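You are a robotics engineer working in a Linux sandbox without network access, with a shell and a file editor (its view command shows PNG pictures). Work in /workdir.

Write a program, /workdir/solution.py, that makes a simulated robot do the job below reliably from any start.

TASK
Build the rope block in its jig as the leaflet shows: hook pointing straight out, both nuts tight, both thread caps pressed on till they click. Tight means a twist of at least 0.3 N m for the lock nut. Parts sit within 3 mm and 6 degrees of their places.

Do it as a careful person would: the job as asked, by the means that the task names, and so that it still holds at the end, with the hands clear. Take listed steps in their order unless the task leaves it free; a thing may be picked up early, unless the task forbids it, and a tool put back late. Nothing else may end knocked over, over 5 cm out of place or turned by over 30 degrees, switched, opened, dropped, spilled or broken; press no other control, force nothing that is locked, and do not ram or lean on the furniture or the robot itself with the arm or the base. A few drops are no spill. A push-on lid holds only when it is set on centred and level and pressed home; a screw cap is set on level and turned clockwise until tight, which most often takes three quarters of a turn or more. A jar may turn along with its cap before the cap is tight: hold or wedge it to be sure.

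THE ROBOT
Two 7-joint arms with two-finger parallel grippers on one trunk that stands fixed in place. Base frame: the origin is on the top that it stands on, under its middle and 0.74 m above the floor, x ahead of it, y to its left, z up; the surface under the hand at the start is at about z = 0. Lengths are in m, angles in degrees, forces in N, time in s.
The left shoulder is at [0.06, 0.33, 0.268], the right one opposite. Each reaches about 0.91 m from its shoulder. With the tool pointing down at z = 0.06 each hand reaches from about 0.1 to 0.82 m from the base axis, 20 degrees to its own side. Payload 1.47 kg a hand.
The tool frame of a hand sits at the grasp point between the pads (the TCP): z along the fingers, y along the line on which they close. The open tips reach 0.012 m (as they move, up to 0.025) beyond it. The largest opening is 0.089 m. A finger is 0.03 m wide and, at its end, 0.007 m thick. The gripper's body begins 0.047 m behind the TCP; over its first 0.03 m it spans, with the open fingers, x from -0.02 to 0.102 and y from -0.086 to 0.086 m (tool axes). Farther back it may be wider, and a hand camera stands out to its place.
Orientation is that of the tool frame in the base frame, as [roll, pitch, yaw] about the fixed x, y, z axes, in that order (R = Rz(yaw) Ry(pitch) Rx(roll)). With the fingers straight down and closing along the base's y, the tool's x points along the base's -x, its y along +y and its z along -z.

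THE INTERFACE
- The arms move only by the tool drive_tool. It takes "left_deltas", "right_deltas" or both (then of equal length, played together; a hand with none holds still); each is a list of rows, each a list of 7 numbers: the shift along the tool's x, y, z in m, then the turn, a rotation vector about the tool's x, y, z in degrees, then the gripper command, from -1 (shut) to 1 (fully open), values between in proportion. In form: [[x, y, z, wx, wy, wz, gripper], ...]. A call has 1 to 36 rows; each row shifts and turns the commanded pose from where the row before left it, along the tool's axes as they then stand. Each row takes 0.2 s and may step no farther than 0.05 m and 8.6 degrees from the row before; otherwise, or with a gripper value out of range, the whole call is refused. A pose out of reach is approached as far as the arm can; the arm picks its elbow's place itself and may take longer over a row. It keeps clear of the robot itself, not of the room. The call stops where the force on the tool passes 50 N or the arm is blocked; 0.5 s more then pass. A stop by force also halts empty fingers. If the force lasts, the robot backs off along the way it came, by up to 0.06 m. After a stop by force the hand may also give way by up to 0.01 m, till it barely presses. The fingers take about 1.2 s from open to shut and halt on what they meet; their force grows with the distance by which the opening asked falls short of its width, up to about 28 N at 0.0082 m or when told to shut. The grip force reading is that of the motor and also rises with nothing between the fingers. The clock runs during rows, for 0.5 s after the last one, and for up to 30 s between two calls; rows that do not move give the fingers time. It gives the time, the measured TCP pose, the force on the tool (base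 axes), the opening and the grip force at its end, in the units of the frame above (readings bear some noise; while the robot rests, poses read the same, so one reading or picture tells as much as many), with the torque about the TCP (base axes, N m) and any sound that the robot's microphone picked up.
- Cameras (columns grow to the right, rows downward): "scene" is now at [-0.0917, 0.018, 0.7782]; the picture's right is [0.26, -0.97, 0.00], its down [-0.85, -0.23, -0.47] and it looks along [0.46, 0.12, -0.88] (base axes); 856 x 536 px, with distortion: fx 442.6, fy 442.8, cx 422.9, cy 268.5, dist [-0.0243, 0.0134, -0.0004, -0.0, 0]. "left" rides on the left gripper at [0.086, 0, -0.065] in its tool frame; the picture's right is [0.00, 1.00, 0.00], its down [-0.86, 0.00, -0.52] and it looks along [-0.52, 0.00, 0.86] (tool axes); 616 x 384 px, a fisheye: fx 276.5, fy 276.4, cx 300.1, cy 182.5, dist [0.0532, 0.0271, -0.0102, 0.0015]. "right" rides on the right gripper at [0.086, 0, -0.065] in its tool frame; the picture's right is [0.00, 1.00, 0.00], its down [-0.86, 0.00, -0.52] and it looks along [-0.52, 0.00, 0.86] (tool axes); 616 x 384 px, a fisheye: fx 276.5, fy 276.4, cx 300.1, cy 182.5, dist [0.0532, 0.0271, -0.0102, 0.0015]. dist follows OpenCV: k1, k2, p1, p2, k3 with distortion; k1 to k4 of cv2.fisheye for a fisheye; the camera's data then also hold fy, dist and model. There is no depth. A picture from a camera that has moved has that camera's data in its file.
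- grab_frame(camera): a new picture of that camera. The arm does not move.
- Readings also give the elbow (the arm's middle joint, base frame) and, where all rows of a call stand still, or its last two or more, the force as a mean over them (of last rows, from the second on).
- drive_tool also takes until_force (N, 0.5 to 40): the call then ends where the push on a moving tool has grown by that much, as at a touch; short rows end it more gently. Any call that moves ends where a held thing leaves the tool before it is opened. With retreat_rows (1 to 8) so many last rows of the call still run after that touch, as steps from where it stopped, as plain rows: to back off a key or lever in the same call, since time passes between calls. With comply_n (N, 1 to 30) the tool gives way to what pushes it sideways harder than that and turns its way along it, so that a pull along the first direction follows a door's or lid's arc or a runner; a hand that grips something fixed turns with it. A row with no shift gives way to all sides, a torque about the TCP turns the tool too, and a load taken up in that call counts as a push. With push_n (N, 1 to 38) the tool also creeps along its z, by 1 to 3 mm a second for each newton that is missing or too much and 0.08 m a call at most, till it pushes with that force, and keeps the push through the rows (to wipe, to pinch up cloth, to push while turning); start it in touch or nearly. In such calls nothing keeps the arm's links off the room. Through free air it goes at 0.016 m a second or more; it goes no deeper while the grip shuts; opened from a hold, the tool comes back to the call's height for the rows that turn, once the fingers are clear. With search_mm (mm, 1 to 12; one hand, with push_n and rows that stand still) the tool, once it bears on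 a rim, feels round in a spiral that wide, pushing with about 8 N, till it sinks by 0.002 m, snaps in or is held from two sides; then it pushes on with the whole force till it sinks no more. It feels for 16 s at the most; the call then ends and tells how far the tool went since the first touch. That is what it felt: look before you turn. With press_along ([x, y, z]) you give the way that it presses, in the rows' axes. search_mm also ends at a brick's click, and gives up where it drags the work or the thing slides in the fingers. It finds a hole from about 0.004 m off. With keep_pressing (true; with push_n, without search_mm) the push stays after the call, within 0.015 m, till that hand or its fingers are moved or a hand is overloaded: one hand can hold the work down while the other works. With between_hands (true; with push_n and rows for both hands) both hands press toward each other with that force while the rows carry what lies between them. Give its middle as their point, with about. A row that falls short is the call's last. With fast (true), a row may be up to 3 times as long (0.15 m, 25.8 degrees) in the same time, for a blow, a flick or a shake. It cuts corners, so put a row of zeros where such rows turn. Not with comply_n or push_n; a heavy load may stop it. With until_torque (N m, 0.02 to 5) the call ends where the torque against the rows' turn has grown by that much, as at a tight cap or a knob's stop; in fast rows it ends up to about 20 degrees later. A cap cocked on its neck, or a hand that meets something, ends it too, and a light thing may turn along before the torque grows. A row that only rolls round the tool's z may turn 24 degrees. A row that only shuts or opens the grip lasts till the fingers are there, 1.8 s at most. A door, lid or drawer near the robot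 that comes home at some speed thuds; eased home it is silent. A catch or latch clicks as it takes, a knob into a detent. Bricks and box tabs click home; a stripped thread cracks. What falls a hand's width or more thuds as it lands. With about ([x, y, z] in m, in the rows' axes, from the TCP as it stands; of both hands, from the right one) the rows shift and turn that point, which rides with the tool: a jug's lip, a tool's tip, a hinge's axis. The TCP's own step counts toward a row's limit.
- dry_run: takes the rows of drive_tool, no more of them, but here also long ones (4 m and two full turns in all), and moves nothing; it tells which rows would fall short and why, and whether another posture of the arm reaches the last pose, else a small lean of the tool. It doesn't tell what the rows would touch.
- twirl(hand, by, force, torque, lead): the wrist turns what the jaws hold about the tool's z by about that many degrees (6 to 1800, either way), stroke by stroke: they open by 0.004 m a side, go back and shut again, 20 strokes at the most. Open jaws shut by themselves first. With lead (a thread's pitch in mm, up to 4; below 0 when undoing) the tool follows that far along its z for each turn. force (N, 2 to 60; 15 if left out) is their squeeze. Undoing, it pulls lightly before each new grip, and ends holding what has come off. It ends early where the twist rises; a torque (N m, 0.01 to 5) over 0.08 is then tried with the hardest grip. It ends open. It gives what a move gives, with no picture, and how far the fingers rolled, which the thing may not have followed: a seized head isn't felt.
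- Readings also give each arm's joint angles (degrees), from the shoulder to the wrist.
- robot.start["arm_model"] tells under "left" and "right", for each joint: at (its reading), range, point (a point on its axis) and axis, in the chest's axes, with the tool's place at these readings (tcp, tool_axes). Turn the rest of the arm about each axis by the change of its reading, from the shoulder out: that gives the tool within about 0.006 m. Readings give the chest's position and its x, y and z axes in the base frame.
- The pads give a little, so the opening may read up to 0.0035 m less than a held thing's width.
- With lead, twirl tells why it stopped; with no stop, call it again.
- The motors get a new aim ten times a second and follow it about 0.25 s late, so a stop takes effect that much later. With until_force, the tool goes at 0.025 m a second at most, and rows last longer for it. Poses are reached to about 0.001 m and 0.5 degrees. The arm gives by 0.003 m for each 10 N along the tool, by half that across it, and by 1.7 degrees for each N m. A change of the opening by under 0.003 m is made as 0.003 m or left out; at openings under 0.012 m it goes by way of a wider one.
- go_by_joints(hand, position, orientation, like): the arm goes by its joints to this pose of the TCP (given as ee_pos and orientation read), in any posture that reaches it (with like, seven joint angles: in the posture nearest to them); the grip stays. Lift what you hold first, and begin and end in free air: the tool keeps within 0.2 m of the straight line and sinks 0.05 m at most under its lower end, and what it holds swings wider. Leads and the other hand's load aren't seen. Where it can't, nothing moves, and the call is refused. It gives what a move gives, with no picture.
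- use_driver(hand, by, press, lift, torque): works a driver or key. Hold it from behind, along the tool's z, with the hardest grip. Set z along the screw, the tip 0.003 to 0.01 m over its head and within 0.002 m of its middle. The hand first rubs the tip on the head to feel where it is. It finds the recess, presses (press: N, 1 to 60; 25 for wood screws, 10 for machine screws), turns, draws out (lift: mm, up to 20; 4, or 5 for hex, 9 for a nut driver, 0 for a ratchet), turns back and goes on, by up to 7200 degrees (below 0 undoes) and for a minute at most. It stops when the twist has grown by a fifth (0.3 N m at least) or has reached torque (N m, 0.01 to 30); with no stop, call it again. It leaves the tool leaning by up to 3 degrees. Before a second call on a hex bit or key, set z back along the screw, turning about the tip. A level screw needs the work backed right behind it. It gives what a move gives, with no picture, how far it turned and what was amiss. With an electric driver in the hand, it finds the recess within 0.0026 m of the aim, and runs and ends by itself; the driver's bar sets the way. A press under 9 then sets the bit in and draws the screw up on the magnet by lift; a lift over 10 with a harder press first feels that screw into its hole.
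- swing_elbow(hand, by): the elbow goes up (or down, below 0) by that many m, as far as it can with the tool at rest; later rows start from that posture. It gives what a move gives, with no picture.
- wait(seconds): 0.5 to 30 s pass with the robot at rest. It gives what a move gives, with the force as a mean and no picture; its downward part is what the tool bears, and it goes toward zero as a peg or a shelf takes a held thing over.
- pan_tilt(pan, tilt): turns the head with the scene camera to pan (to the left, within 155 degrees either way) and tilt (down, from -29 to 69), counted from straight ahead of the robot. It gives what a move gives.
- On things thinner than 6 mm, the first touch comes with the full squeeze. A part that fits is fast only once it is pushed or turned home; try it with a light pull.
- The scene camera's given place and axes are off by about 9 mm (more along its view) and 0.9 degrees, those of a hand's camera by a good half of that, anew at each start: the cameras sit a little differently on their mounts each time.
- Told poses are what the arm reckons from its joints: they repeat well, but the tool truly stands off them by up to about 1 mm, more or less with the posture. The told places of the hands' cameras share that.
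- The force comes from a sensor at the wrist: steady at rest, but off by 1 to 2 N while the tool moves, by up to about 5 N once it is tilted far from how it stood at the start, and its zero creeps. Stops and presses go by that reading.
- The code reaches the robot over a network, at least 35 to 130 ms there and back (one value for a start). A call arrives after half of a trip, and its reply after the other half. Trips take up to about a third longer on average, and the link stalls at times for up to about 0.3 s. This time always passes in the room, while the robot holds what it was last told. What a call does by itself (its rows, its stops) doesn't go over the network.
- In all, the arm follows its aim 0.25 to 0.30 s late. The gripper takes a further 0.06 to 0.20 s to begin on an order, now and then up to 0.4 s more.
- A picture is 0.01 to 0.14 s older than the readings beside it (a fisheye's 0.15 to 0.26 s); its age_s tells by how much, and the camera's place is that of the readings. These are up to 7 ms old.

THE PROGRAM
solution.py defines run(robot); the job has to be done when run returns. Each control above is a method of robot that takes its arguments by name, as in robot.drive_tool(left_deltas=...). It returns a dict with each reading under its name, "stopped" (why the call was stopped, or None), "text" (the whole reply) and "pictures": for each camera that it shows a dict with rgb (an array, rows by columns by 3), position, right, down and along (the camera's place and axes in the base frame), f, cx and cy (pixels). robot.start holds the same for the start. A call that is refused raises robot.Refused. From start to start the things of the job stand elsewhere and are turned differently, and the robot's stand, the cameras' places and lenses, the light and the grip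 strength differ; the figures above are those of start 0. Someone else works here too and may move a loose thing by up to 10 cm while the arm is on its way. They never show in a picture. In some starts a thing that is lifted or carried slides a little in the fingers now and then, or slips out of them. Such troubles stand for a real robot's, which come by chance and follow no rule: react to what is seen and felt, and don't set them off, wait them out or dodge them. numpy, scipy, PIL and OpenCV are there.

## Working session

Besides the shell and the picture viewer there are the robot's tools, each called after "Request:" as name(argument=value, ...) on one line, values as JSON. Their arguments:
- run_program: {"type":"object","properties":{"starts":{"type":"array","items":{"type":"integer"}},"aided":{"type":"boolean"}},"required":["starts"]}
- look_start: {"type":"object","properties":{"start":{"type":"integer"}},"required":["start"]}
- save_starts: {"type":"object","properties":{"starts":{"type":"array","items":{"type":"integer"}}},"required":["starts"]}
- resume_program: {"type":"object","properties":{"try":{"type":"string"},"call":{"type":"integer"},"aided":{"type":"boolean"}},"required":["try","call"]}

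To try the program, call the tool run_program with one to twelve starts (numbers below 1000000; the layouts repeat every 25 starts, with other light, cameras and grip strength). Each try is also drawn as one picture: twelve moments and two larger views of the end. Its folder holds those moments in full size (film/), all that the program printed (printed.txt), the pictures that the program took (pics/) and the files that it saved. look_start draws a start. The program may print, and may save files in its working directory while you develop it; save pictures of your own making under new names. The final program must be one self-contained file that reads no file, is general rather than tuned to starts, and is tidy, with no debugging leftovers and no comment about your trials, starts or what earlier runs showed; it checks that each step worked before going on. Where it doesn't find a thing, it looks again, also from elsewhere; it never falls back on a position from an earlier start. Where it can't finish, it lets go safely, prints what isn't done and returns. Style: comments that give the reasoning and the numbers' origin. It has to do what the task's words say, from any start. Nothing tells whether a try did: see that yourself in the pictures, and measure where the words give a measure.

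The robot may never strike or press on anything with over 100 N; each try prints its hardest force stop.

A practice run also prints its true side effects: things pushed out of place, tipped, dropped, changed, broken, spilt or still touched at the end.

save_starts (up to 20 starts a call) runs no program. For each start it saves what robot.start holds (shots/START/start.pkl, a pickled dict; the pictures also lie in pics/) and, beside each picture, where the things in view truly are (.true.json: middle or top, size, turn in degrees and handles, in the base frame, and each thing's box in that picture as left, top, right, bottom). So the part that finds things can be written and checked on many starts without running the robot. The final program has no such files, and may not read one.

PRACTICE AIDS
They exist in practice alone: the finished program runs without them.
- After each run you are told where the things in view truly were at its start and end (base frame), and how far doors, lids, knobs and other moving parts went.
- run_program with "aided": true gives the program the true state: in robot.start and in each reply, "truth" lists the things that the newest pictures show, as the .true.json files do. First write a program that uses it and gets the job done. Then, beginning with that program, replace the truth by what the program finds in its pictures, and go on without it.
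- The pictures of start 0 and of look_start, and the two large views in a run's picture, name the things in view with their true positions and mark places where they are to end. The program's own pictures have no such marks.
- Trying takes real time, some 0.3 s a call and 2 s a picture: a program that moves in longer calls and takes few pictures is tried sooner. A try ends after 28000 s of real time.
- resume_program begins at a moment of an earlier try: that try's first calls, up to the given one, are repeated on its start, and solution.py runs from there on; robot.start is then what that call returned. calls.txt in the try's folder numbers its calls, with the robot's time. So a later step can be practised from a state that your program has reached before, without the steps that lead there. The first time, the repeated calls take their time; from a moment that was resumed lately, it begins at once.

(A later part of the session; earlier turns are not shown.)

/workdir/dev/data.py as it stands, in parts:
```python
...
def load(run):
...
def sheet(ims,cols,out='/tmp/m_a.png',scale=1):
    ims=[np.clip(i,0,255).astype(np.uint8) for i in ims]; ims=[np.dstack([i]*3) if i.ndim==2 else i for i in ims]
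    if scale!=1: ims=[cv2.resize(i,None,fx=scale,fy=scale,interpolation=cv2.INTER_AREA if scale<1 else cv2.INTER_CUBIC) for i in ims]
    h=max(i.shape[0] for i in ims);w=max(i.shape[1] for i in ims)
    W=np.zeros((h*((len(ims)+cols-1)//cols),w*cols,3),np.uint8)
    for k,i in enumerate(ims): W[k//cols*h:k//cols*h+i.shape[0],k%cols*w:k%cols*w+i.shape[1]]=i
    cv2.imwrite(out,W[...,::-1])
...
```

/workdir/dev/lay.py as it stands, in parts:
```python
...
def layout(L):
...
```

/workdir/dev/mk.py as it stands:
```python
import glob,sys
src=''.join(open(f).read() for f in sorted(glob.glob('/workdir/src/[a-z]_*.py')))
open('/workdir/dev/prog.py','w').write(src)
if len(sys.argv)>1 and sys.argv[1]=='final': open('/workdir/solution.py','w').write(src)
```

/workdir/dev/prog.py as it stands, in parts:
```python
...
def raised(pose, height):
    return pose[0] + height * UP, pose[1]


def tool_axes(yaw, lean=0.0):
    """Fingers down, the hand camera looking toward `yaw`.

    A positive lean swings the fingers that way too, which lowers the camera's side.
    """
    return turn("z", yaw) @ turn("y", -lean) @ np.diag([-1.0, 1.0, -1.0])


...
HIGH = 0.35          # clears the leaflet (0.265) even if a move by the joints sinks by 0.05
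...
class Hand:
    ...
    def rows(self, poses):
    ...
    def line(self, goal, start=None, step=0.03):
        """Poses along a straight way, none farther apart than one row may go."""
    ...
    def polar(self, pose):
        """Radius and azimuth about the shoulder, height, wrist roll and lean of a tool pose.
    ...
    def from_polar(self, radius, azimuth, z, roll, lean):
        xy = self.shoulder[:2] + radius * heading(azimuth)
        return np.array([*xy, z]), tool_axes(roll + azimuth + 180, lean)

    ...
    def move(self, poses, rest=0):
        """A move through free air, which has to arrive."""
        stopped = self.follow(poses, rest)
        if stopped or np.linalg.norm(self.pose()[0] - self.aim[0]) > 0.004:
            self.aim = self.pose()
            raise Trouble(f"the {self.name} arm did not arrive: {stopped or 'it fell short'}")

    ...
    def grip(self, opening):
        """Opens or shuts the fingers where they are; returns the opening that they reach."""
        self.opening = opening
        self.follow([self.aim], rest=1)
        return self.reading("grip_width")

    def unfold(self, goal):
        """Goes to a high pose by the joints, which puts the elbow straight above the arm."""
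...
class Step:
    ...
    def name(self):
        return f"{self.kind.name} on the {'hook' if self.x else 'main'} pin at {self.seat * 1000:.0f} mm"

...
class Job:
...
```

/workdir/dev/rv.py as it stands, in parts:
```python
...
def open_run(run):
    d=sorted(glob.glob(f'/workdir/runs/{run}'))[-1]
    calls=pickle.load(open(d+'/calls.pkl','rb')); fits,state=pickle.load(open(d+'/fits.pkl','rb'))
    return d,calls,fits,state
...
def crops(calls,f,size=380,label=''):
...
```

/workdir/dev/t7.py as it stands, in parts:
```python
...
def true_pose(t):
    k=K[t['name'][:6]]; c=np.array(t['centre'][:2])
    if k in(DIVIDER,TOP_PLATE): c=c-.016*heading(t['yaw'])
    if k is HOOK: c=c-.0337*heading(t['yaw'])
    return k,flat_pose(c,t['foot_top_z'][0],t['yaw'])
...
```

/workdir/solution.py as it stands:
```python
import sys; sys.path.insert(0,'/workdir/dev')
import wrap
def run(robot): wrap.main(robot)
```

```bash
cd /workdir && cat dev/data.py dev/t12.py dev/t7.py dev/t13.py; ls runs | tail -30; ls shots | head -50
```

```text
import pickle,glob,numpy as np
import prog
from prog import *
class Fake:
    def __init__(s,start): s.start=start
def load(run):
    "hands, [(call number, View)], truth at first sight"
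    d=glob.glob(f'/workdir/runs/{run}*')[0] if '/' not in run else run
    calls=pickle.load(open(d+'/calls.pkl','rb')); rb=Fake(calls[0][2])
    H={n:Hand(rb,n) for n in('left','right')}; V=[]; T=[]
    for i,(n,k,r) in enumerate(calls):
        if 'left_ee_pos' in r:
            for h in H.values(): h.reply=r
        for c,p in r.get('pictures',{}).items():
            if c in H:
                v=View(H[c],p); v.call=i; v.truth=r.get('truth',[]); v.pic=p; V.append(v)
        for t in r.get('truth',[]):
            if not any(o['name']==t['name'] and np.hypot(*np.subtract(o['centre'][:2],t['centre'][:2]))<.012 for o in T): T.append(t)
    return H,V,T
def ortho(v,im,x0,x1,y0,y1,z,res):
    g=np.mgrid[x1:x0:-res,y1:y0:-res]; uv=v.project(np.dstack([g[0],g[1],np.full_like(g[0],z)])).astype(np.float32)
    return cv2.remap(im,uv[...,0],uv[...,1],cv2.INTER_LINEAR)
def sheet(ims,cols,out='/tmp/m_a.png',scale=1):
    ims=[np.clip(i,0,255).astype(np.uint8) for i in ims]; ims=[np.dstack([i]*3) if i.ndim==2 else i for i in ims]
    if scale!=1: ims=[cv2.resize(i,None,fx=scale,fy=scale,interpolation=cv2.INTER_AREA if scale<1 else cv2.INTER_CUBIC) for i in ims]
    h=max(i.shape[0] for i in ims);w=max(i.shape[1] for i in ims)
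    W=np.zeros((h*((len(ims)+cols-1)//cols),w*cols,3),np.uint8)
    for k,i in enumerate(ims): W[k//cols*h:k//cols*h+i.shape[0],k%cols*w:k%cols*w+i.shape[1]]=i
    cv2.imwrite(out,W[...,::-1])
def calibrated(run):
    from t3 import calib
    from t2 import calviews
    H,V,T=load(run)
    for n in H:
        vs,c,yaw=calviews(V,n,T); H[n].told=H[n].mount
        H[n].mount=calib(vs,c,yaw,False)[3][1]
    return H,V,T
# offline check of the planner on all layouts, from the truth
from t7 import *
from lay import layout
import time,sys
start=pickle.load(open('/workdir/shots/0/start.pkl','rb'))
def make(L):
    T=layout(L); j=Job(Fake(start)); b=j.bench
    t=[t for t in T if 'pinned' in t['name']][0]; b.jig=b.plate=flat_pose(np.array(t['centre'][:2])-.016*heading(t['yaw']),0,t['yaw'])
    lf=[t for t in T if 'leaf' in t['name']]
    if lf: t=lf[0]; b.set_leaflet(flat_pose(np.array(t['centre'][:2])-.0965*heading(t['yaw']+90),0,t['yaw']))
    b.loose=[Part(*true_pose(t)) for t in T if t['name'][:6] in K]; b.set_rack()
    c=apply(b.jig,[.42,.03,0])[:2]; b.set_spanner(np.array([c+u*b.jig[1][:2,1] for u in(-.04,0,.04)]))
    j.chart=Map(*TABLE,.01); j.chart.weight[:]=1; j.chart.total[:]=1
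    return j
if __name__=='__main__':
  for L in map(int,sys.argv[1:]) if sys.argv[1:] else range(25):
    j=make(L); b=j.bench; o=[]; t0=time.time()
    for s in STEPS:
        try:
            h,p,g=j.choose(s); pose=compose(p.pose,g); P=h.polar(pose); gap=b.clearance(h,pose,s.kind.opening(),b.obstacles(h,p)); b.loose.remove(p)
            d=j.seat_pose(h,s,g) is not None
            if not d: h.aim=raised(pose,.045); j.held=Part(s.kind,invert(g)); j.spare_place(h,s)
            o.append(h.name[0]+(f'[{s.kind.name[:6]} r{P[0]:.2f} roll{P[3]:.0f} lean{P[4]:.0f} gap{gap*1e3:.0f}{"" if d else " RELAY"}]' if abs(P[4])>1 or not d or (gap<.004 and not s.kind.foot) else ''))
        except Trouble as e: o.append(f'<{e}>')
        b.built.append(Part(s.kind,flat_pose((s.x,0),s.seat)))
    print(L,round(time.time()-t0),''.join(o))
# radial residuals per edge feature with truth as start
from data import *
K={'rope s':SHEAVE,'black ':SPACER,'brass ':BUSH,'lock n':NUT,'thread':CAP,'liftin':HOOK,'divide':DIVIDER,'top ch':TOP_PLATE}
def true_pose(t):
    k=K[t['name'][:6]]; c=np.array(t['centre'][:2])
    if k in(DIVIDER,TOP_PLATE): c=c-.016*heading(t['yaw'])
    if k is HOOK: c=c-.0337*heading(t['yaw'])
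    return k,flat_pose(c,t['foot_top_z'][0],t['yaw'])
if __name__=='__main__':
  R={};E={}
  for run in ('100','102','109','120','121','107'):
    H,V,T=calibrated('019_start'+run)
    for v in V[12:]:
        if v.tool[0][2]>.14: continue
        m=v.unhidden()
        for t in v.truth:
            if t['name'][:6] not in K: continue
            k,p=true_pose(t); eye=v.camera()[0]
            if np.linalg.norm(p[0][:2]-eye[:2])>.7*eye[2] or sample(m,v.project(apply(p,circle(.03,.015)[0]))).min()<1: continue
            pl=lambda x:(compose(p,flat_pose(x[:2],0,x[2])),None)
            x,q=fit_edges([v],[m],lambda x,e:k.edges(e),pl,[.002,.002,3 if k.period else 1e-3],(3,1.5,1,1))
            P=pl(x)[0]; pts,tan=k.edges(apply(invert(P),eye)); px=v.project(apply(P,pts)); al=v.project(apply(P,pts+1e-4*tan))-px
            n=al[:,::-1]*[1,-1]/np.linalg.norm(al,axis=1)[:,None]; off,st=v.edges_near(px,n,1.5)
            out=((v.project(apply(P,pts+1e-3*np.cross(tan,UP)))-px)*n).sum(1)
            R.setdefault(k.name,[]).append(np.where(st>4,off/out,np.nan))
            d=P[0]-p[0]; u=(p[0]-eye)[:2]; u/=np.linalg.norm(u)
            E.setdefault(k.name,[]).append([d[:2]@u*1e3,(u[0]*d[1]-u[1]*d[0])*1e3,x[2],q])
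  for n in R:
    a=np.nanmedian(R[n],0); e=np.array(E[n])
    print(n,len(e),'mean',e.mean(0).round(2),'sd',e.std(0).round(2),'minq',e[:,3].min().round(2))
    if n=='hook': print(np.median(a[:36]).round(2),np.median(a[36:72]).round(2));print(a[72:].reshape(2,4,9).round(1))
    elif 'plate' in n: print('  ',np.median(a[:-48]).round(2),np.median(a[-48:-24]).round(2),np.median(a[-24:]).round(2))
    elif 'nut' in n: print('  ',np.median(a[:-24]).round(2),np.median(a[-24:]).round(2))
    else: print('  ',np.median(a.reshape(-1,36),1).round(2))
from t12 import *
import cProfile,pstats
def why(j,h,pose,op,solids):
    b=j.bench
    if not h.reaches(pose): return 'reach'
    g=[(b.clearance(h,pose,op,[s]),i) for i,s in enumerate(solids)]; m=min(g); s=solids[m[1]]
    return f'gap {m[0]*1e3:.1f} none {b.clearance(h,pose,op,[])*1e3:.1f} at {s.pose[0].round(3)} top {s.top:.3f}'
for L,kind in ((1,DIVIDER),(9,TOP_PLATE),(16,TOP_PLATE)):
    j=make(L); b=j.bench; s=[s for s in STEPS if s.kind is kind][0]
    for p in b.loose:
        if p.kind is kind:
            print(L,p.pose[0],[(round(c),h.name,h.polar(compose(p.pose,g)).round(2).tolist(),j.usable(h,p,g)) for c,h,g in j.choices(p,s)][:3])
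            h=j.hands[L==1]
            for lean,g in list(grasps(kind))[:4]: print('   ',lean,h.polar(compose(p.pose,g)).round(2),why(j,h,compose(p.pose,g),kind.opening(),b.obstacles(h,p)))
j=make(0); cProfile.run('j.choose(STEPS[1])','/tmp/prof'); pstats.Stats('/tmp/prof').sort_stats('cumtime').print_stats(14)
003_start2
004_start1
005_start1
006_start1
007_start1
008_start1
009_start1
010_start1
011_start1
012_start1
013_start1
014_start1
015_start1
016_start1
018_start12
019_start100
019_start102
019_start107
019_start109
019_start120
019_start121
020_start1
020_start22
0
1
10
1005
104
11
12
13
14
15
16
17
18
19
2
20
2006
21
22
23
24
25
26
27
3
30007
34
4
400008
41
5
500010
53
6
7
8
9
```

View /workdir/start0/pics/000_scene.png

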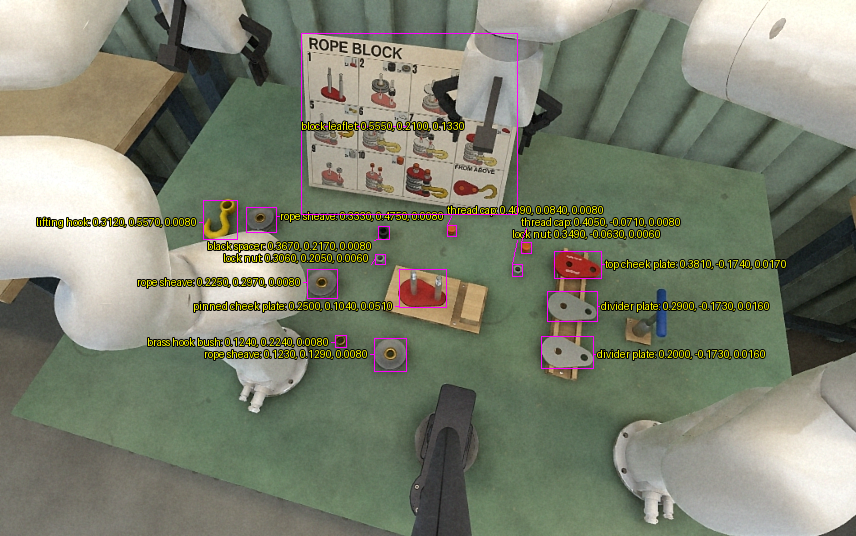

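```bash
cd /workdir && ls runs/020_start22 runs/020_start22/* | head -60; cat runs/020_start22/log.txt | cut -c1-260 | head -60; cat runs/020_start1/log.txt | cut -c1-260 | head; cat dev/lay.py dev/rec.py
```

```text
runs/020_start22/calls.pkl
runs/020_start22/calls.txt
runs/020_start22/film.png
runs/020_start22/fits.pkl
runs/020_start22/log.txt
runs/020_start22/printed.txt
runs/020_start22/solution.py

runs/020_start22:
calls.pkl
calls.txt
film
film.png
fits.pkl
log.txt
pics
printed.txt
solution.py

runs/020_start22/film:
00_0s.png
01_24s.png
02_42s.png
03_66s.png
04_91s.png
05_109s.png
06_137s.png
07_164s.png
08_206s.png
09_257s.png
10_305s.png
11_374s.png

runs/020_start22/pics:
000_left.json
000_left.png
000_right.json
000_right.png
000_scene.json
000_scene.png
012_left.json
012_left.png
016_left.json
016_left.png
020_left.json
020_left.png
024_left.json
024_left.png
028_left.json
028_left.png
031_left.json
031_left.png
036_right.json
036_right.png
040_right.json
040_right.png
044_right.json
044_right.png
048_right.json
048_right.png
[73 110s] calibrate 7 [0.2999 0.0203 0.    ] -90.09 q 0.89
[104 146s] calibrate 7 [0.2994 0.0199 0.    ] -89.95 q 0.92
[104 146s]    fit survey [6.73 5.93] 4.6 q 0.59
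[111 161s] look_at [0.15 0.  ] True
[117 168s] look_at [0.15 0.22] True
[124 178s] look_at [ 0.15 -0.22] True
[131 188s] look_at [0.15 0.47] True
[138 199s] look_at [ 0.15 -0.47] True
[145 210s] look_at [0.38 0.  ] True
[151 217s] look_at [0.38 0.22] True
[158 226s] look_at [ 0.38 -0.22] True
[165 235s] look_at [0.38 0.47] True
[172 243s] look_at [ 0.38 -0.47] True
[179 252s] look_at [0.6 0. ] True
[185 261s] look_at [0.6  0.22] True
[192 270s] look_at [ 0.6  -0.22] True
[199 280s] look_at [0.6  0.47] True
[206 289s] look_at [ 0.6  -0.47] True
[206 289s] look_at [0.8 0. ] False
[213 306s] look_at [0.8  0.22] True
[213 306s] look_at [ 0.8  -0.22] False
[219 321s] look_at [0.8  0.47] True
[226 335s] look_at [ 0.8  -0.47] True
[226 335s] survey [('space', 0.375, -0.193, 0.97), ('space', 0.133, 0.107, 0.95), ('sheav', 0.407, 0.393, 0.93), ('sheav', 0.477, 0.262, 0.83), ('sheav', 0.261, 0.337, 0.95), ('brass', 0.506, 0.022, 0.92), ('hook', 0.268, 0.259, np.float64(0.98)), ('lock ', 0.
[226 335s] ===== spacer on the hook pin at 12 mm
[226 335s] choose spacer [ 0.375 -0.193] right [34, 24, 3, 6, 0]
[232 348s]    fit measure [0.59 0.89] -0.0 q 0.43
[232 348s] choose spacer [0.133 0.107] left [23, -72, 3, -3, 0]
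[239 361s]    fit measure [-0.61 -1.38] -0.0 q 0.42
[239 361s] !! spacer on the hook pin at 12 mm: no hand can get at a spacer
[240 363s] !! spacer on the hook pin at 12 mm: no hand can get at a spacer
[241 364s] !! spacer on the hook pin at 12 mm: no hand can get at a spacer
[242 366s] !! spacer on the hook pin at 12 mm: no hand can get at a spacer
[243 368s] !! spacer on the hook pin at 12 mm: no hand can get at a spacer
[244 369s] !! spacer on the hook pin at 12 mm: no hand can get at a spacer
[245 371s] !! spacer on the hook pin at 12 mm: no hand can get at a spacer
[246 372s] !! spacer on the hook pin at 12 mm: no hand can get at a spacer
[247 374s] !! Stopped: it failed eight times. Not done: spacer on the hook pin at 12 mm; sheave on the main pin at 12 mm; divider plate on the main pin at 28 mm; brass bush on the hook pin at 32 mm; sheave on the main pin at 32 mm; hook on the hook pin at 32 m
cpu 34
[73 106s] calibrate 7 [ 0.3064 -0.0405  0.    ] -91.74 q 0.25
[73 106s] !! Stopped: the left camera's pictures do not fit the pinned plate. Not done: spacer on the hook pin at 12 mm; sheave on the main pin at 12 mm; divider plate on the main pin at 28 mm; brass bush on the hook pin at 32 mm; sheave on the main pin at 32 
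cpu 5
import json,glob,numpy as np
def layout(L):
    out=[]
    for d in sorted(glob.glob('/workdir/shots/*'),key=lambda d:int(d.split('/')[-1])):
        if int(d.split('/')[-1])%25!=L: continue
        for c in ('scene','left','right'):
            T=json.load(open(f'{d}/pics/000_{c}.true.json')); T=T if isinstance(T,list) else T.get('things',T)
            for t in T:
                if not any(o['name']==t['name'] and np.hypot(*np.subtract(o['centre'][:2],t['centre'][:2]))<.012 for o in out): out.append(t)
    return out
if __name__=='__main__':
    import cv2
    S=300; W=np.full((5*300,5*380,3),255,np.uint8)
    col={'rope s':(120,120,120),'black ':(0,0,0),'brass ':(0,120,160),'lock n':(255,0,0),'thread':(0,120,255),'liftin':(0,220,220)}
    for L in range(25):
        ox,oy=L%5*380+190,L//5*300+285
        px=lambda p:(int(ox-p[1]*S),int(oy-p[0]*S))
        T=layout(L); cv2.putText(W,f'{L} ({len(T)})',(ox-185,oy-265),0,.6,(0,0,0))
        for y,r in ((.33,.05),(-.33,.05),(0,.04)): cv2.circle(W,px((.06 if y else 0,y)),int(r*S),(200,200,200),2)
        for t in T:
            n=t['name'][:6];c=np.array(t['centre'][:2]);a=np.radians(t['yaw']);u=np.array([np.cos(a),np.sin(a)]);v=np.array([-u[1],u[0]])
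            def box(u0,u1,v0,v1,k): cv2.polylines(W,[np.array([px(c+i*u+j*v) for i,j in((u0,v0),(u1,v0),(u1,v1),(u0,v1))])],True,k,1)
            if n=='liftin': box(-.049,.049,-.027,.027,col[n])
            elif n in col: cv2.circle(W,px(c),int(S*(.028 if n=='rope s' else .011)),col[n],-1)
            elif n=='pinned': box(-.067,.111,-.05,.05,(0,0,255))
            elif n in('divide','top ch'): box(-.045,.045,-.029,.029,(0,0,200))
            elif n=='block ': box(-.21,.21,-.0965,.0965,(0,150,0))
            elif n=='blue b': box(-.045,.045,-.02,.02,(255,0,0))
        cv2.rectangle(W,(ox-190,oy-285),(ox+190,oy+15),(0,0,0))
    cv2.imwrite('/tmp/m_a.png',W)
    print([t for t in layout(1) if 'leaf' in t['name'] or 'spanner' in t['name']])
import pickle, numpy as np
class Rec:
    "Development only: passes calls on to the robot and keeps them for offline study."
    def __init__(s,robot):
        s._r=robot; s.start=robot.start; s.Refused=robot.Refused; s.calls=[('start',{},robot.start)]
    def __getattr__(s,name):
        f=getattr(s._r,name)
        def g(**kw):
            r=f(**kw); s.calls.append((name,kw,r)); return r
        return g
    def save(s,name='calls.pkl'):
        pickle.dump(s.calls,open(name,'wb'))
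```

```bash
cd /workdir/dev && python3 mk.py && cat > t14.py <<'E'
from rv import *
d,calls,fits,state=open_run('020_start22')
ims=[]
for f in fits:
    if f['who']=='measure': 
        ims+=crops(calls,f,size=380)
        ims.append(list(calls[f['calls'][0]][2]['pictures'].values())[0]['rgb'])
sheet(ims,2)
E
python3 t14.py
```

```text
(no output)
```

View /tmp/m_a.png

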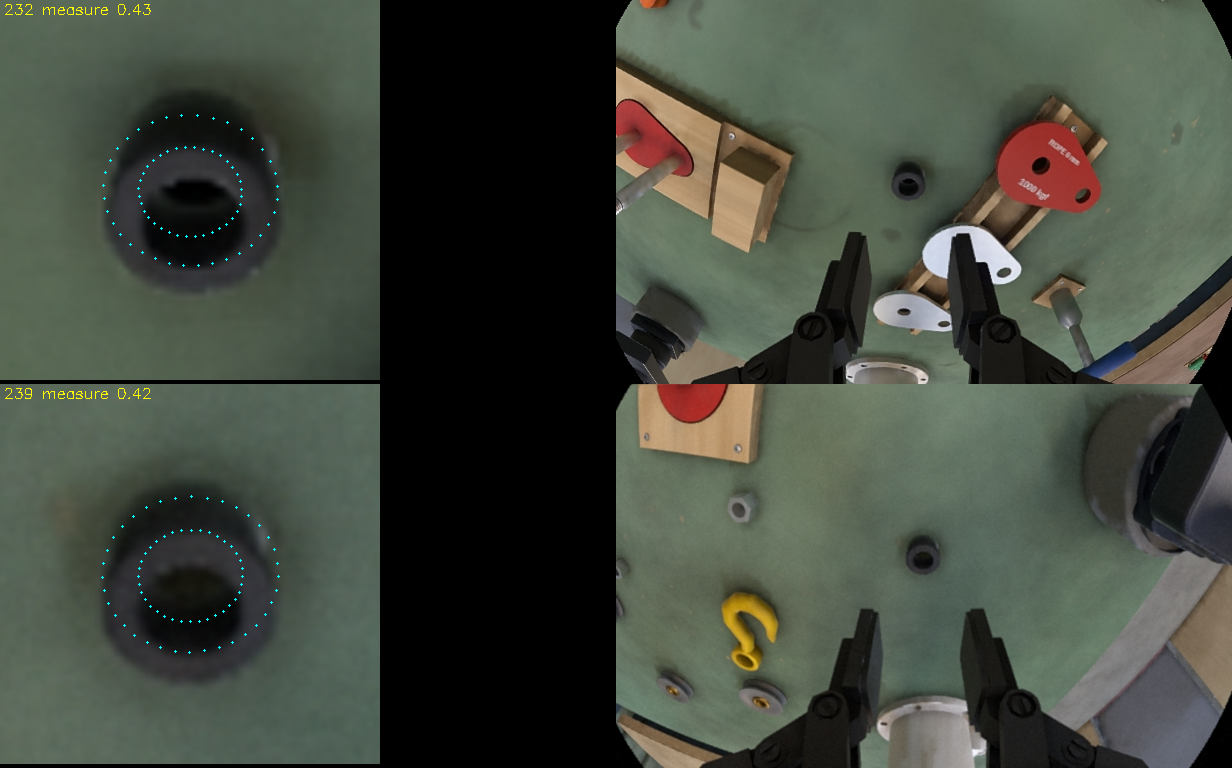

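```bash
cd /workdir/dev && cat > t15.py <<'E'
from t7 import *
from lay import layout
import pickle
for L in range(25):
    T=layout(L); o=[]
    for t in T:
        if t['name'][:6] in('divide','top ch'):
            k,p=true_pose(t); o.append((k.name[0],*p[0][:2].round(3).tolist(),round(t['yaw']),round(min(math.dist(p[0][:2],(.06,s*.33)) for s in(1,-1)),3)))
    j=[t for t in T if 'pinned' in t['name']]
    print(L,j and j[0]['centre'][:2],sorted(o,key=lambda x:x[-1])[:2])
s=pickle.load(open('/workdir/shots/0/start.pkl','rb'))
m=s['arm_model']['right']
for k in m: print(k,np.round(m[k],3).tolist())
E
python3 t15.py
```

```text
0 [0.25, 0.104] [('d', 0.2, -0.157, -90, 0.223), ('d', 0.29, -0.157, -90, 0.288)]
1 [0.3, -0.046] [('d', 0.25, -0.307, -90, 0.191), ('d', 0.34, -0.307, -90, 0.281)]
2 [0.554, 0.0] [('t', 0.288, -0.13, -178, 0.303), ('d', 0.293, 0.05, 180, 0.364)]
3 [0.3, 0.054] [('d', 0.25, -0.207, -90, 0.226), ('d', 0.34, -0.207, -90, 0.306)]
4 [0.3, 0.054] [('d', 0.25, -0.207, -90, 0.226), ('d', 0.34, -0.207, -90, 0.306)]
5 [0.25, -0.046] [('d', 0.2, -0.307, -90, 0.142), ('d', 0.29, -0.307, -90, 0.231)]
6 [0.3, 0.054] [('d', 0.25, -0.207, -90, 0.226), ('d', 0.34, -0.207, -90, 0.306)]
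7 [0.25, -0.046] [('d', 0.2, -0.307, -90, 0.142), ('d', 0.29, -0.307, -90, 0.231)]
8 [0.25, -0.046] [('d', 0.204, -0.307, -92, 0.145), ('d', 0.29, -0.307, -90, 0.231)]
9 [0.446, 0.0] [('t', 0.707, 0.13, 0, 0.677), ('d', 0.71, -0.046, -2, 0.709)]
10 [0.25, 0.004] [('d', 0.2, -0.257, -90, 0.158), ('d', 0.29, -0.257, -90, 0.241)]
11 [0.25, 0.004] [('d', 0.2, -0.257, -90, 0.158), ('d', 0.29, -0.257, -90, 0.241)]
12 [] [('d', 0.238, -0.309, -86, 0.179), ('d', 0.34, -0.307, -90, 0.281)]
13 [0.3, -0.096] [('d', 0.25, -0.357, -90, 0.192), ('d', 0.332, -0.357, -92, 0.273)]
14 [0.3, -0.046] [('d', 0.25, -0.307, -90, 0.191), ('d', 0.34, -0.307, -90, 0.281)]
15 [0.3, 0.054] [('d', 0.25, -0.207, -90, 0.226), ('d', 0.348, -0.208, -87, 0.313)]
16 [0.446, 0.0] [('t', 0.709, 0.129, -3, 0.679), ('d', 0.709, -0.061, 1, 0.702)]
17 [0.25, 0.004] [('d', 0.2, -0.257, -90, 0.158), ('d', 0.29, -0.257, -90, 0.241)]
18 [] [('d', 0.2, -0.257, -90, 0.158), ('d', 0.283, -0.258, -93, 0.234)]
19 [0.25, 0.004] [('d', 0.2, -0.257, -90, 0.158), ('d', 0.29, -0.257, -90, 0.241)]
20 [0.3, -0.046] [('d', 0.25, -0.307, -90, 0.191), ('d', 0.349, -0.311, -90, 0.29)]
21 [0.3, -0.046] [('d', 0.25, -0.307, -90, 0.191), ('d', 0.34, -0.307, -90, 0.281)]
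22 [0.3, 0.004] [('d', 0.25, -0.257, -90, 0.204), ('d', 0.34, -0.257, -90, 0.289)]
23 [0.25, 0.004] [('d', 0.193, -0.257, -89, 0.151), ('d', 0.29, -0.257, -90, 0.241)]
24 [0.3, 0.104] [('d', 0.25, -0.157, -90, 0.257), ('d', 0.34, -0.157, -90, 0.329)]
at [44.02, 3.0, 4.3, 101.48, -0.3, 75.54, -131.65]
range [[-175.0, 175.0], [-116.0, 118.0], [-175.0, 175.0], [-3.0, 181.0], [-175.0, 175.0], [-95.0, 178.0], [-175.0, 175.0]]
point [[0.06, -0.33, 0.0], [0.06, -0.33, 0.0], [0.071, -0.319, 0.293], [0.106, -0.28, 0.29], [0.339, -0.018, 0.279], [0.339, -0.018, 0.279], [0.39, 0.039, 0.182]]
axis [[0.0, 0.0, 1.0], [-0.695, 0.719, 0.0], [0.038, 0.036, 0.999], [-0.747, 0.665, 0.004], [0.643, 0.724, -0.25], [-0.748, 0.664, -0.001], [0.001, -0.001, -1.0]]Traceback (most recent call last):
  File "/workdir/dev/t15.py", line 13, in <module>
    for k in m: print(k,np.round(m[k],3).tolist())
                        ~~~~~~~~^^^^^^^^
    return _wrapfunc(a, 'round', decimals=decimals, out=out)
    return _wrapit(obj, method, *args, **kwds)
    result = getattr(arr, method)(*args, **kwds)
numpy._core._exceptions._UFuncOutputCastingError: Cannot cast ufunc 'multiply' output from dtype('float64') to dtype('bool') with casting rule 'same_kind'
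```

```bash
cd /workdir && cat > solution.py <<'E'
import sys; sys.path.insert(0,'/workdir/dev')
from prog import *
def run(robot):
    j=Job(robot); L,R=j.hands
    for hand in sorted(j.hands, key=lambda h: -h.side * h.aim[0][1]):
        radius, azimuth, _, roll, _ = hand.polar(hand.aim)
        if hand.side * azimuth < 0: radius = max(radius, 0.48)
        hand.move(hand.line(hand.from_polar(radius, azimuth, HIGH, roll, 0)))
        hand.unfold(hand.from_polar(0.48, 0, HIGH, roll, 0))
        hand.unfold(hand.from_polar(0.3, 0, HIGH, 0, 0))
    f=open('log.txt','w')
    def dr(h,poses,tag):
        some=[poses[i] for i in np.unique(np.linspace(0, len(poses) - 1, 36).round().astype(int))]
        r=robot.dry_run(**{f"{h.name}_deltas": h.rows(some)})
        print(tag,len(some),r if isinstance(r,str) else r['text'],file=f)
    for xy in ((.2,-.307),(.2,-.257)):
      for yaw in (-90,90):
        g=(np.array([*xy,.036]),tool_axes(yaw)); R.opening=.072
        P=R.polar(g); hi=R.from_polar(.3,P[1],HIGH,P[3],0); R.unfold(hi); R.grip(.072)
        lo=R.from_polar(.3,P[1],.11,P[3],0)
        dr(R,R.line(lo)+R.line(raised(g,.075),lo,.01)+R.line(g,raised(g,.075),.01),f'R {xy} {yaw}')
    R.unfold(R.from_polar(.3,0,HIGH,0,0))
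    for park in (0,-70):
      R.unfold(R.from_polar(.3,park,HIGH,0,0))
      for xy in ((.2,-.307),(.2,-.257)):
        for yaw in (90,-90+18,-90-18):
            g=(np.array([*xy,.036]),tool_axes(yaw)); P=L.polar(g)
            if abs(P[3])>165: print('roll',P[3],file=f); continue
            hi=L.from_polar(.4,P[1]+20,HIGH,P[3],0); L.unfold(hi); L.grip(.072)
            mid=L.from_polar(.5,P[1],.2,P[3],0)
            dr(L,L.line(mid)+L.line(raised(g,.075),mid,.015)+L.line(g,raised(g,.075),.01),f'L park {park} {xy} {yaw}')
    f.close()
E
```

```text
(no output)
```

Request:
run_program(starts=[5], aided=true)

```text
start 5: the program ran to its end; ended at 79 s after 45 calls; force stops 0; side effects: none; picture: runs/021_start5/film.png
truly, at the start (base frame, m): rope sheave middle [0.151, 0.175, 0.008], turned -92.0 degrees; rope sheave middle [0.359, 0.033, 0.008], turned -61.0 degrees; rope sheave middle [0.063, 0.218, 0.008], turned -89.0 degrees; divider plate middle [0.2, -0.323, 0.016], turned -90.0 degrees; black spacer middle [0.347, -0.111, 0.008], turned -3.0 degrees; divider plate middle [0.29, -0.323, 0.016], turned -90.0 degrees; black spacer middle [0.144, -0.107, 0.008], turned 49.0 degrees; top cheek plate middle [0.38, -0.323, 0.017], turned -90.0 degrees; brass hook bush middle [0.255, 0.346, 0.008], turned -179.0 degrees; lifting hook middle [0.25, 0.11, 0.008], turned 131.0 degrees; lock nut middle [0.088, -0.117, 0.006], turned -116.0 degrees; thread cap middle [0.353, 0.204, 0.008], turned -174.0 degrees; lock nut middle [0.449, -0.11, 0.006], turned 26.0 degrees; thread cap middle [0.165, -0.25, 0.008], turned 95.0 degrees; blue box spanner middle [0.28, -0.45, 0.054], turned 0.0 degrees; pinned cheek plate middle [0.25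, -0.046, 0.051], turned -90.0 degrees
truly, at the end (base frame, m): rope sheave middle [0.151, 0.175, 0.008], turned -92.0 degrees; rope sheave middle [0.359, 0.033, 0.008], turned -61.0 degrees; rope sheave middle [0.063, 0.218, 0.008], turned -89.0 degrees; divider plate middle [0.2, -0.323, 0.016], turned -90.0 degrees; black spacer middle [0.347, -0.111, 0.008], turned -3.0 degrees; divider plate middle [0.29, -0.323, 0.016], turned -90.0 degrees; black spacer middle [0.144, -0.107, 0.008], turned 49.0 degrees; top cheek plate middle [0.38, -0.323, 0.017], turned -90.0 degrees; brass hook bush middle [0.255, 0.346, 0.008], turned -179.0 degrees; lifting hook middle [0.25, 0.11, 0.008], turned 131.0 degrees; lock nut middle [0.088, -0.117, 0.006], turned -116.0 degrees; thread cap middle [0.353, 0.204, 0.008], turned -174.0 degrees; lock nut middle [0.449, -0.11, 0.006], turned 26.0 degrees; thread cap middle [0.165, -0.25, 0.008], turned 95.0 degrees; pinned cheek plate middle [0.25, -0.046, 0.051], turned -90.0 degrees; blue box spanner middle [0.28, -0.45, 0.054], turned 0.0 degrees
```

```bash
cd /workdir && cat runs/021*/log.txt | cut -c1-700
```

```text
R (0.2, -0.307) -90 32 right hand would fall short: row 24, 25, 26, 27, 28, 29, 30, 31, 32 (row 24: the arm would meet the robot's body; short by 0.006 m and 0.0 degrees; no clear posture reaches the last pose from here; it does with the tool turned by [0.0, 15.0, 0.0] degrees about the base axes)
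R (0.2, -0.307) 90 32 right hand would fall short: row 24, 25, 26, 27, 28, 29, 30, 31, 32 (row 24: the arm would meet the robot's body; short by 0.006 m and 0.0 degrees; no clear posture reaches the last pose from here; it does with the tool turned by [-11.0, 11.0, 0.0] degrees about the base axes)
R (0.2, -0.257) -90 31 right hand would fall short: row 28, 30 (row 28: joint 2, 4 at its end (1 is at the shoulder); short by 0.008 m and 0.0 degrees; another posture of the arm reaches the last pose)
R (0.2, -0.257) 90 31 right hand would fall short: row 28, 30 (row 28: joint 2, 4 at its end (1 is at the shoulder); short by 0.008 m and 0.0 degrees; another posture of the arm reaches the last pose)
L park 0 (0.2, -0.307) 90 28 left hand would fall short: row 19, 20, 22, 23, 24, 25, 26, 27, 28 (row 19: the arm would meet the other arm; short by 0.01 m and 0.0 degrees; no clear posture reaches the last pose from here; it does with the tool turned by [-11.0, 11.0, 0.0] degrees about the base axes)
roll -174.40398672794254
L park 0 (0.2, -0.307) -108 28 left hand would fall short: row 27, 28 (row 27: the arm would meet the robot's body; short by 0.004 m and 0.0 degrees; no clear posture reaches the last pose from here; it does with the tool turned by [-14.0, 5.0, 0.0] degrees about the base axes)
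L park 0 (0.2, -0.257) 90 26 every row is in reach
roll -175.42372400546986
L park 0 (0.2, -0.257) -108 26 every row is in reach
L park -70 (0.2, -0.307) 90 28 left hand would fall short: row 7, 8, 9, 10, 11, 12, 13, 14, 15, 16, 17, 18, 19, 20 (row 7: the arm would meet the other arm; short by 0.009 m and 1.0 degrees; no clear posture reaches the last pose from here; it does with the tool turned by [-11.0, 11.0, 0.0] degrees about the base axes)
roll -174.40398672794254
L park -70 (0.2, -0.307) -108 28 left hand would fall short: row 9, 10, 11, 12, 13, 14, 15, 16, 17, 18, 19, 20 (row 9: the arm would meet the other arm; short by 0.014 m and 0.0 degrees; no clear posture reaches the last pose from here; it does with the tool turned by [-14.0, 5.0, 0.0] degrees about the base axes)
L park -70 (0.2, -0.257) 90 26 left hand would fall short: row 8, 9, 10, 11, 12, 13, 14, 15, 16, 17, 18 (row 8: the arm would meet the other arm; short by 0.027 m and 2.0 degrees; no clear posture reaches the last pose from here; it does with the tool turned by [-15.0, 0.0, 0.0] degrees about the base axes)
roll -175.42372400546986
L park -70 (0.2, -0.257) -108 26 left hand would fall short: row 10, 11, 12, 13, 14, 15, 16, 17, 18 (row 10: the arm would meet the other arm; short by 0.005 m and 0.0 degrees; no clear posture reaches the last pose from here; it does with the tool turned by [5.0, 14.0, 0.0] degrees about the base axes)
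```

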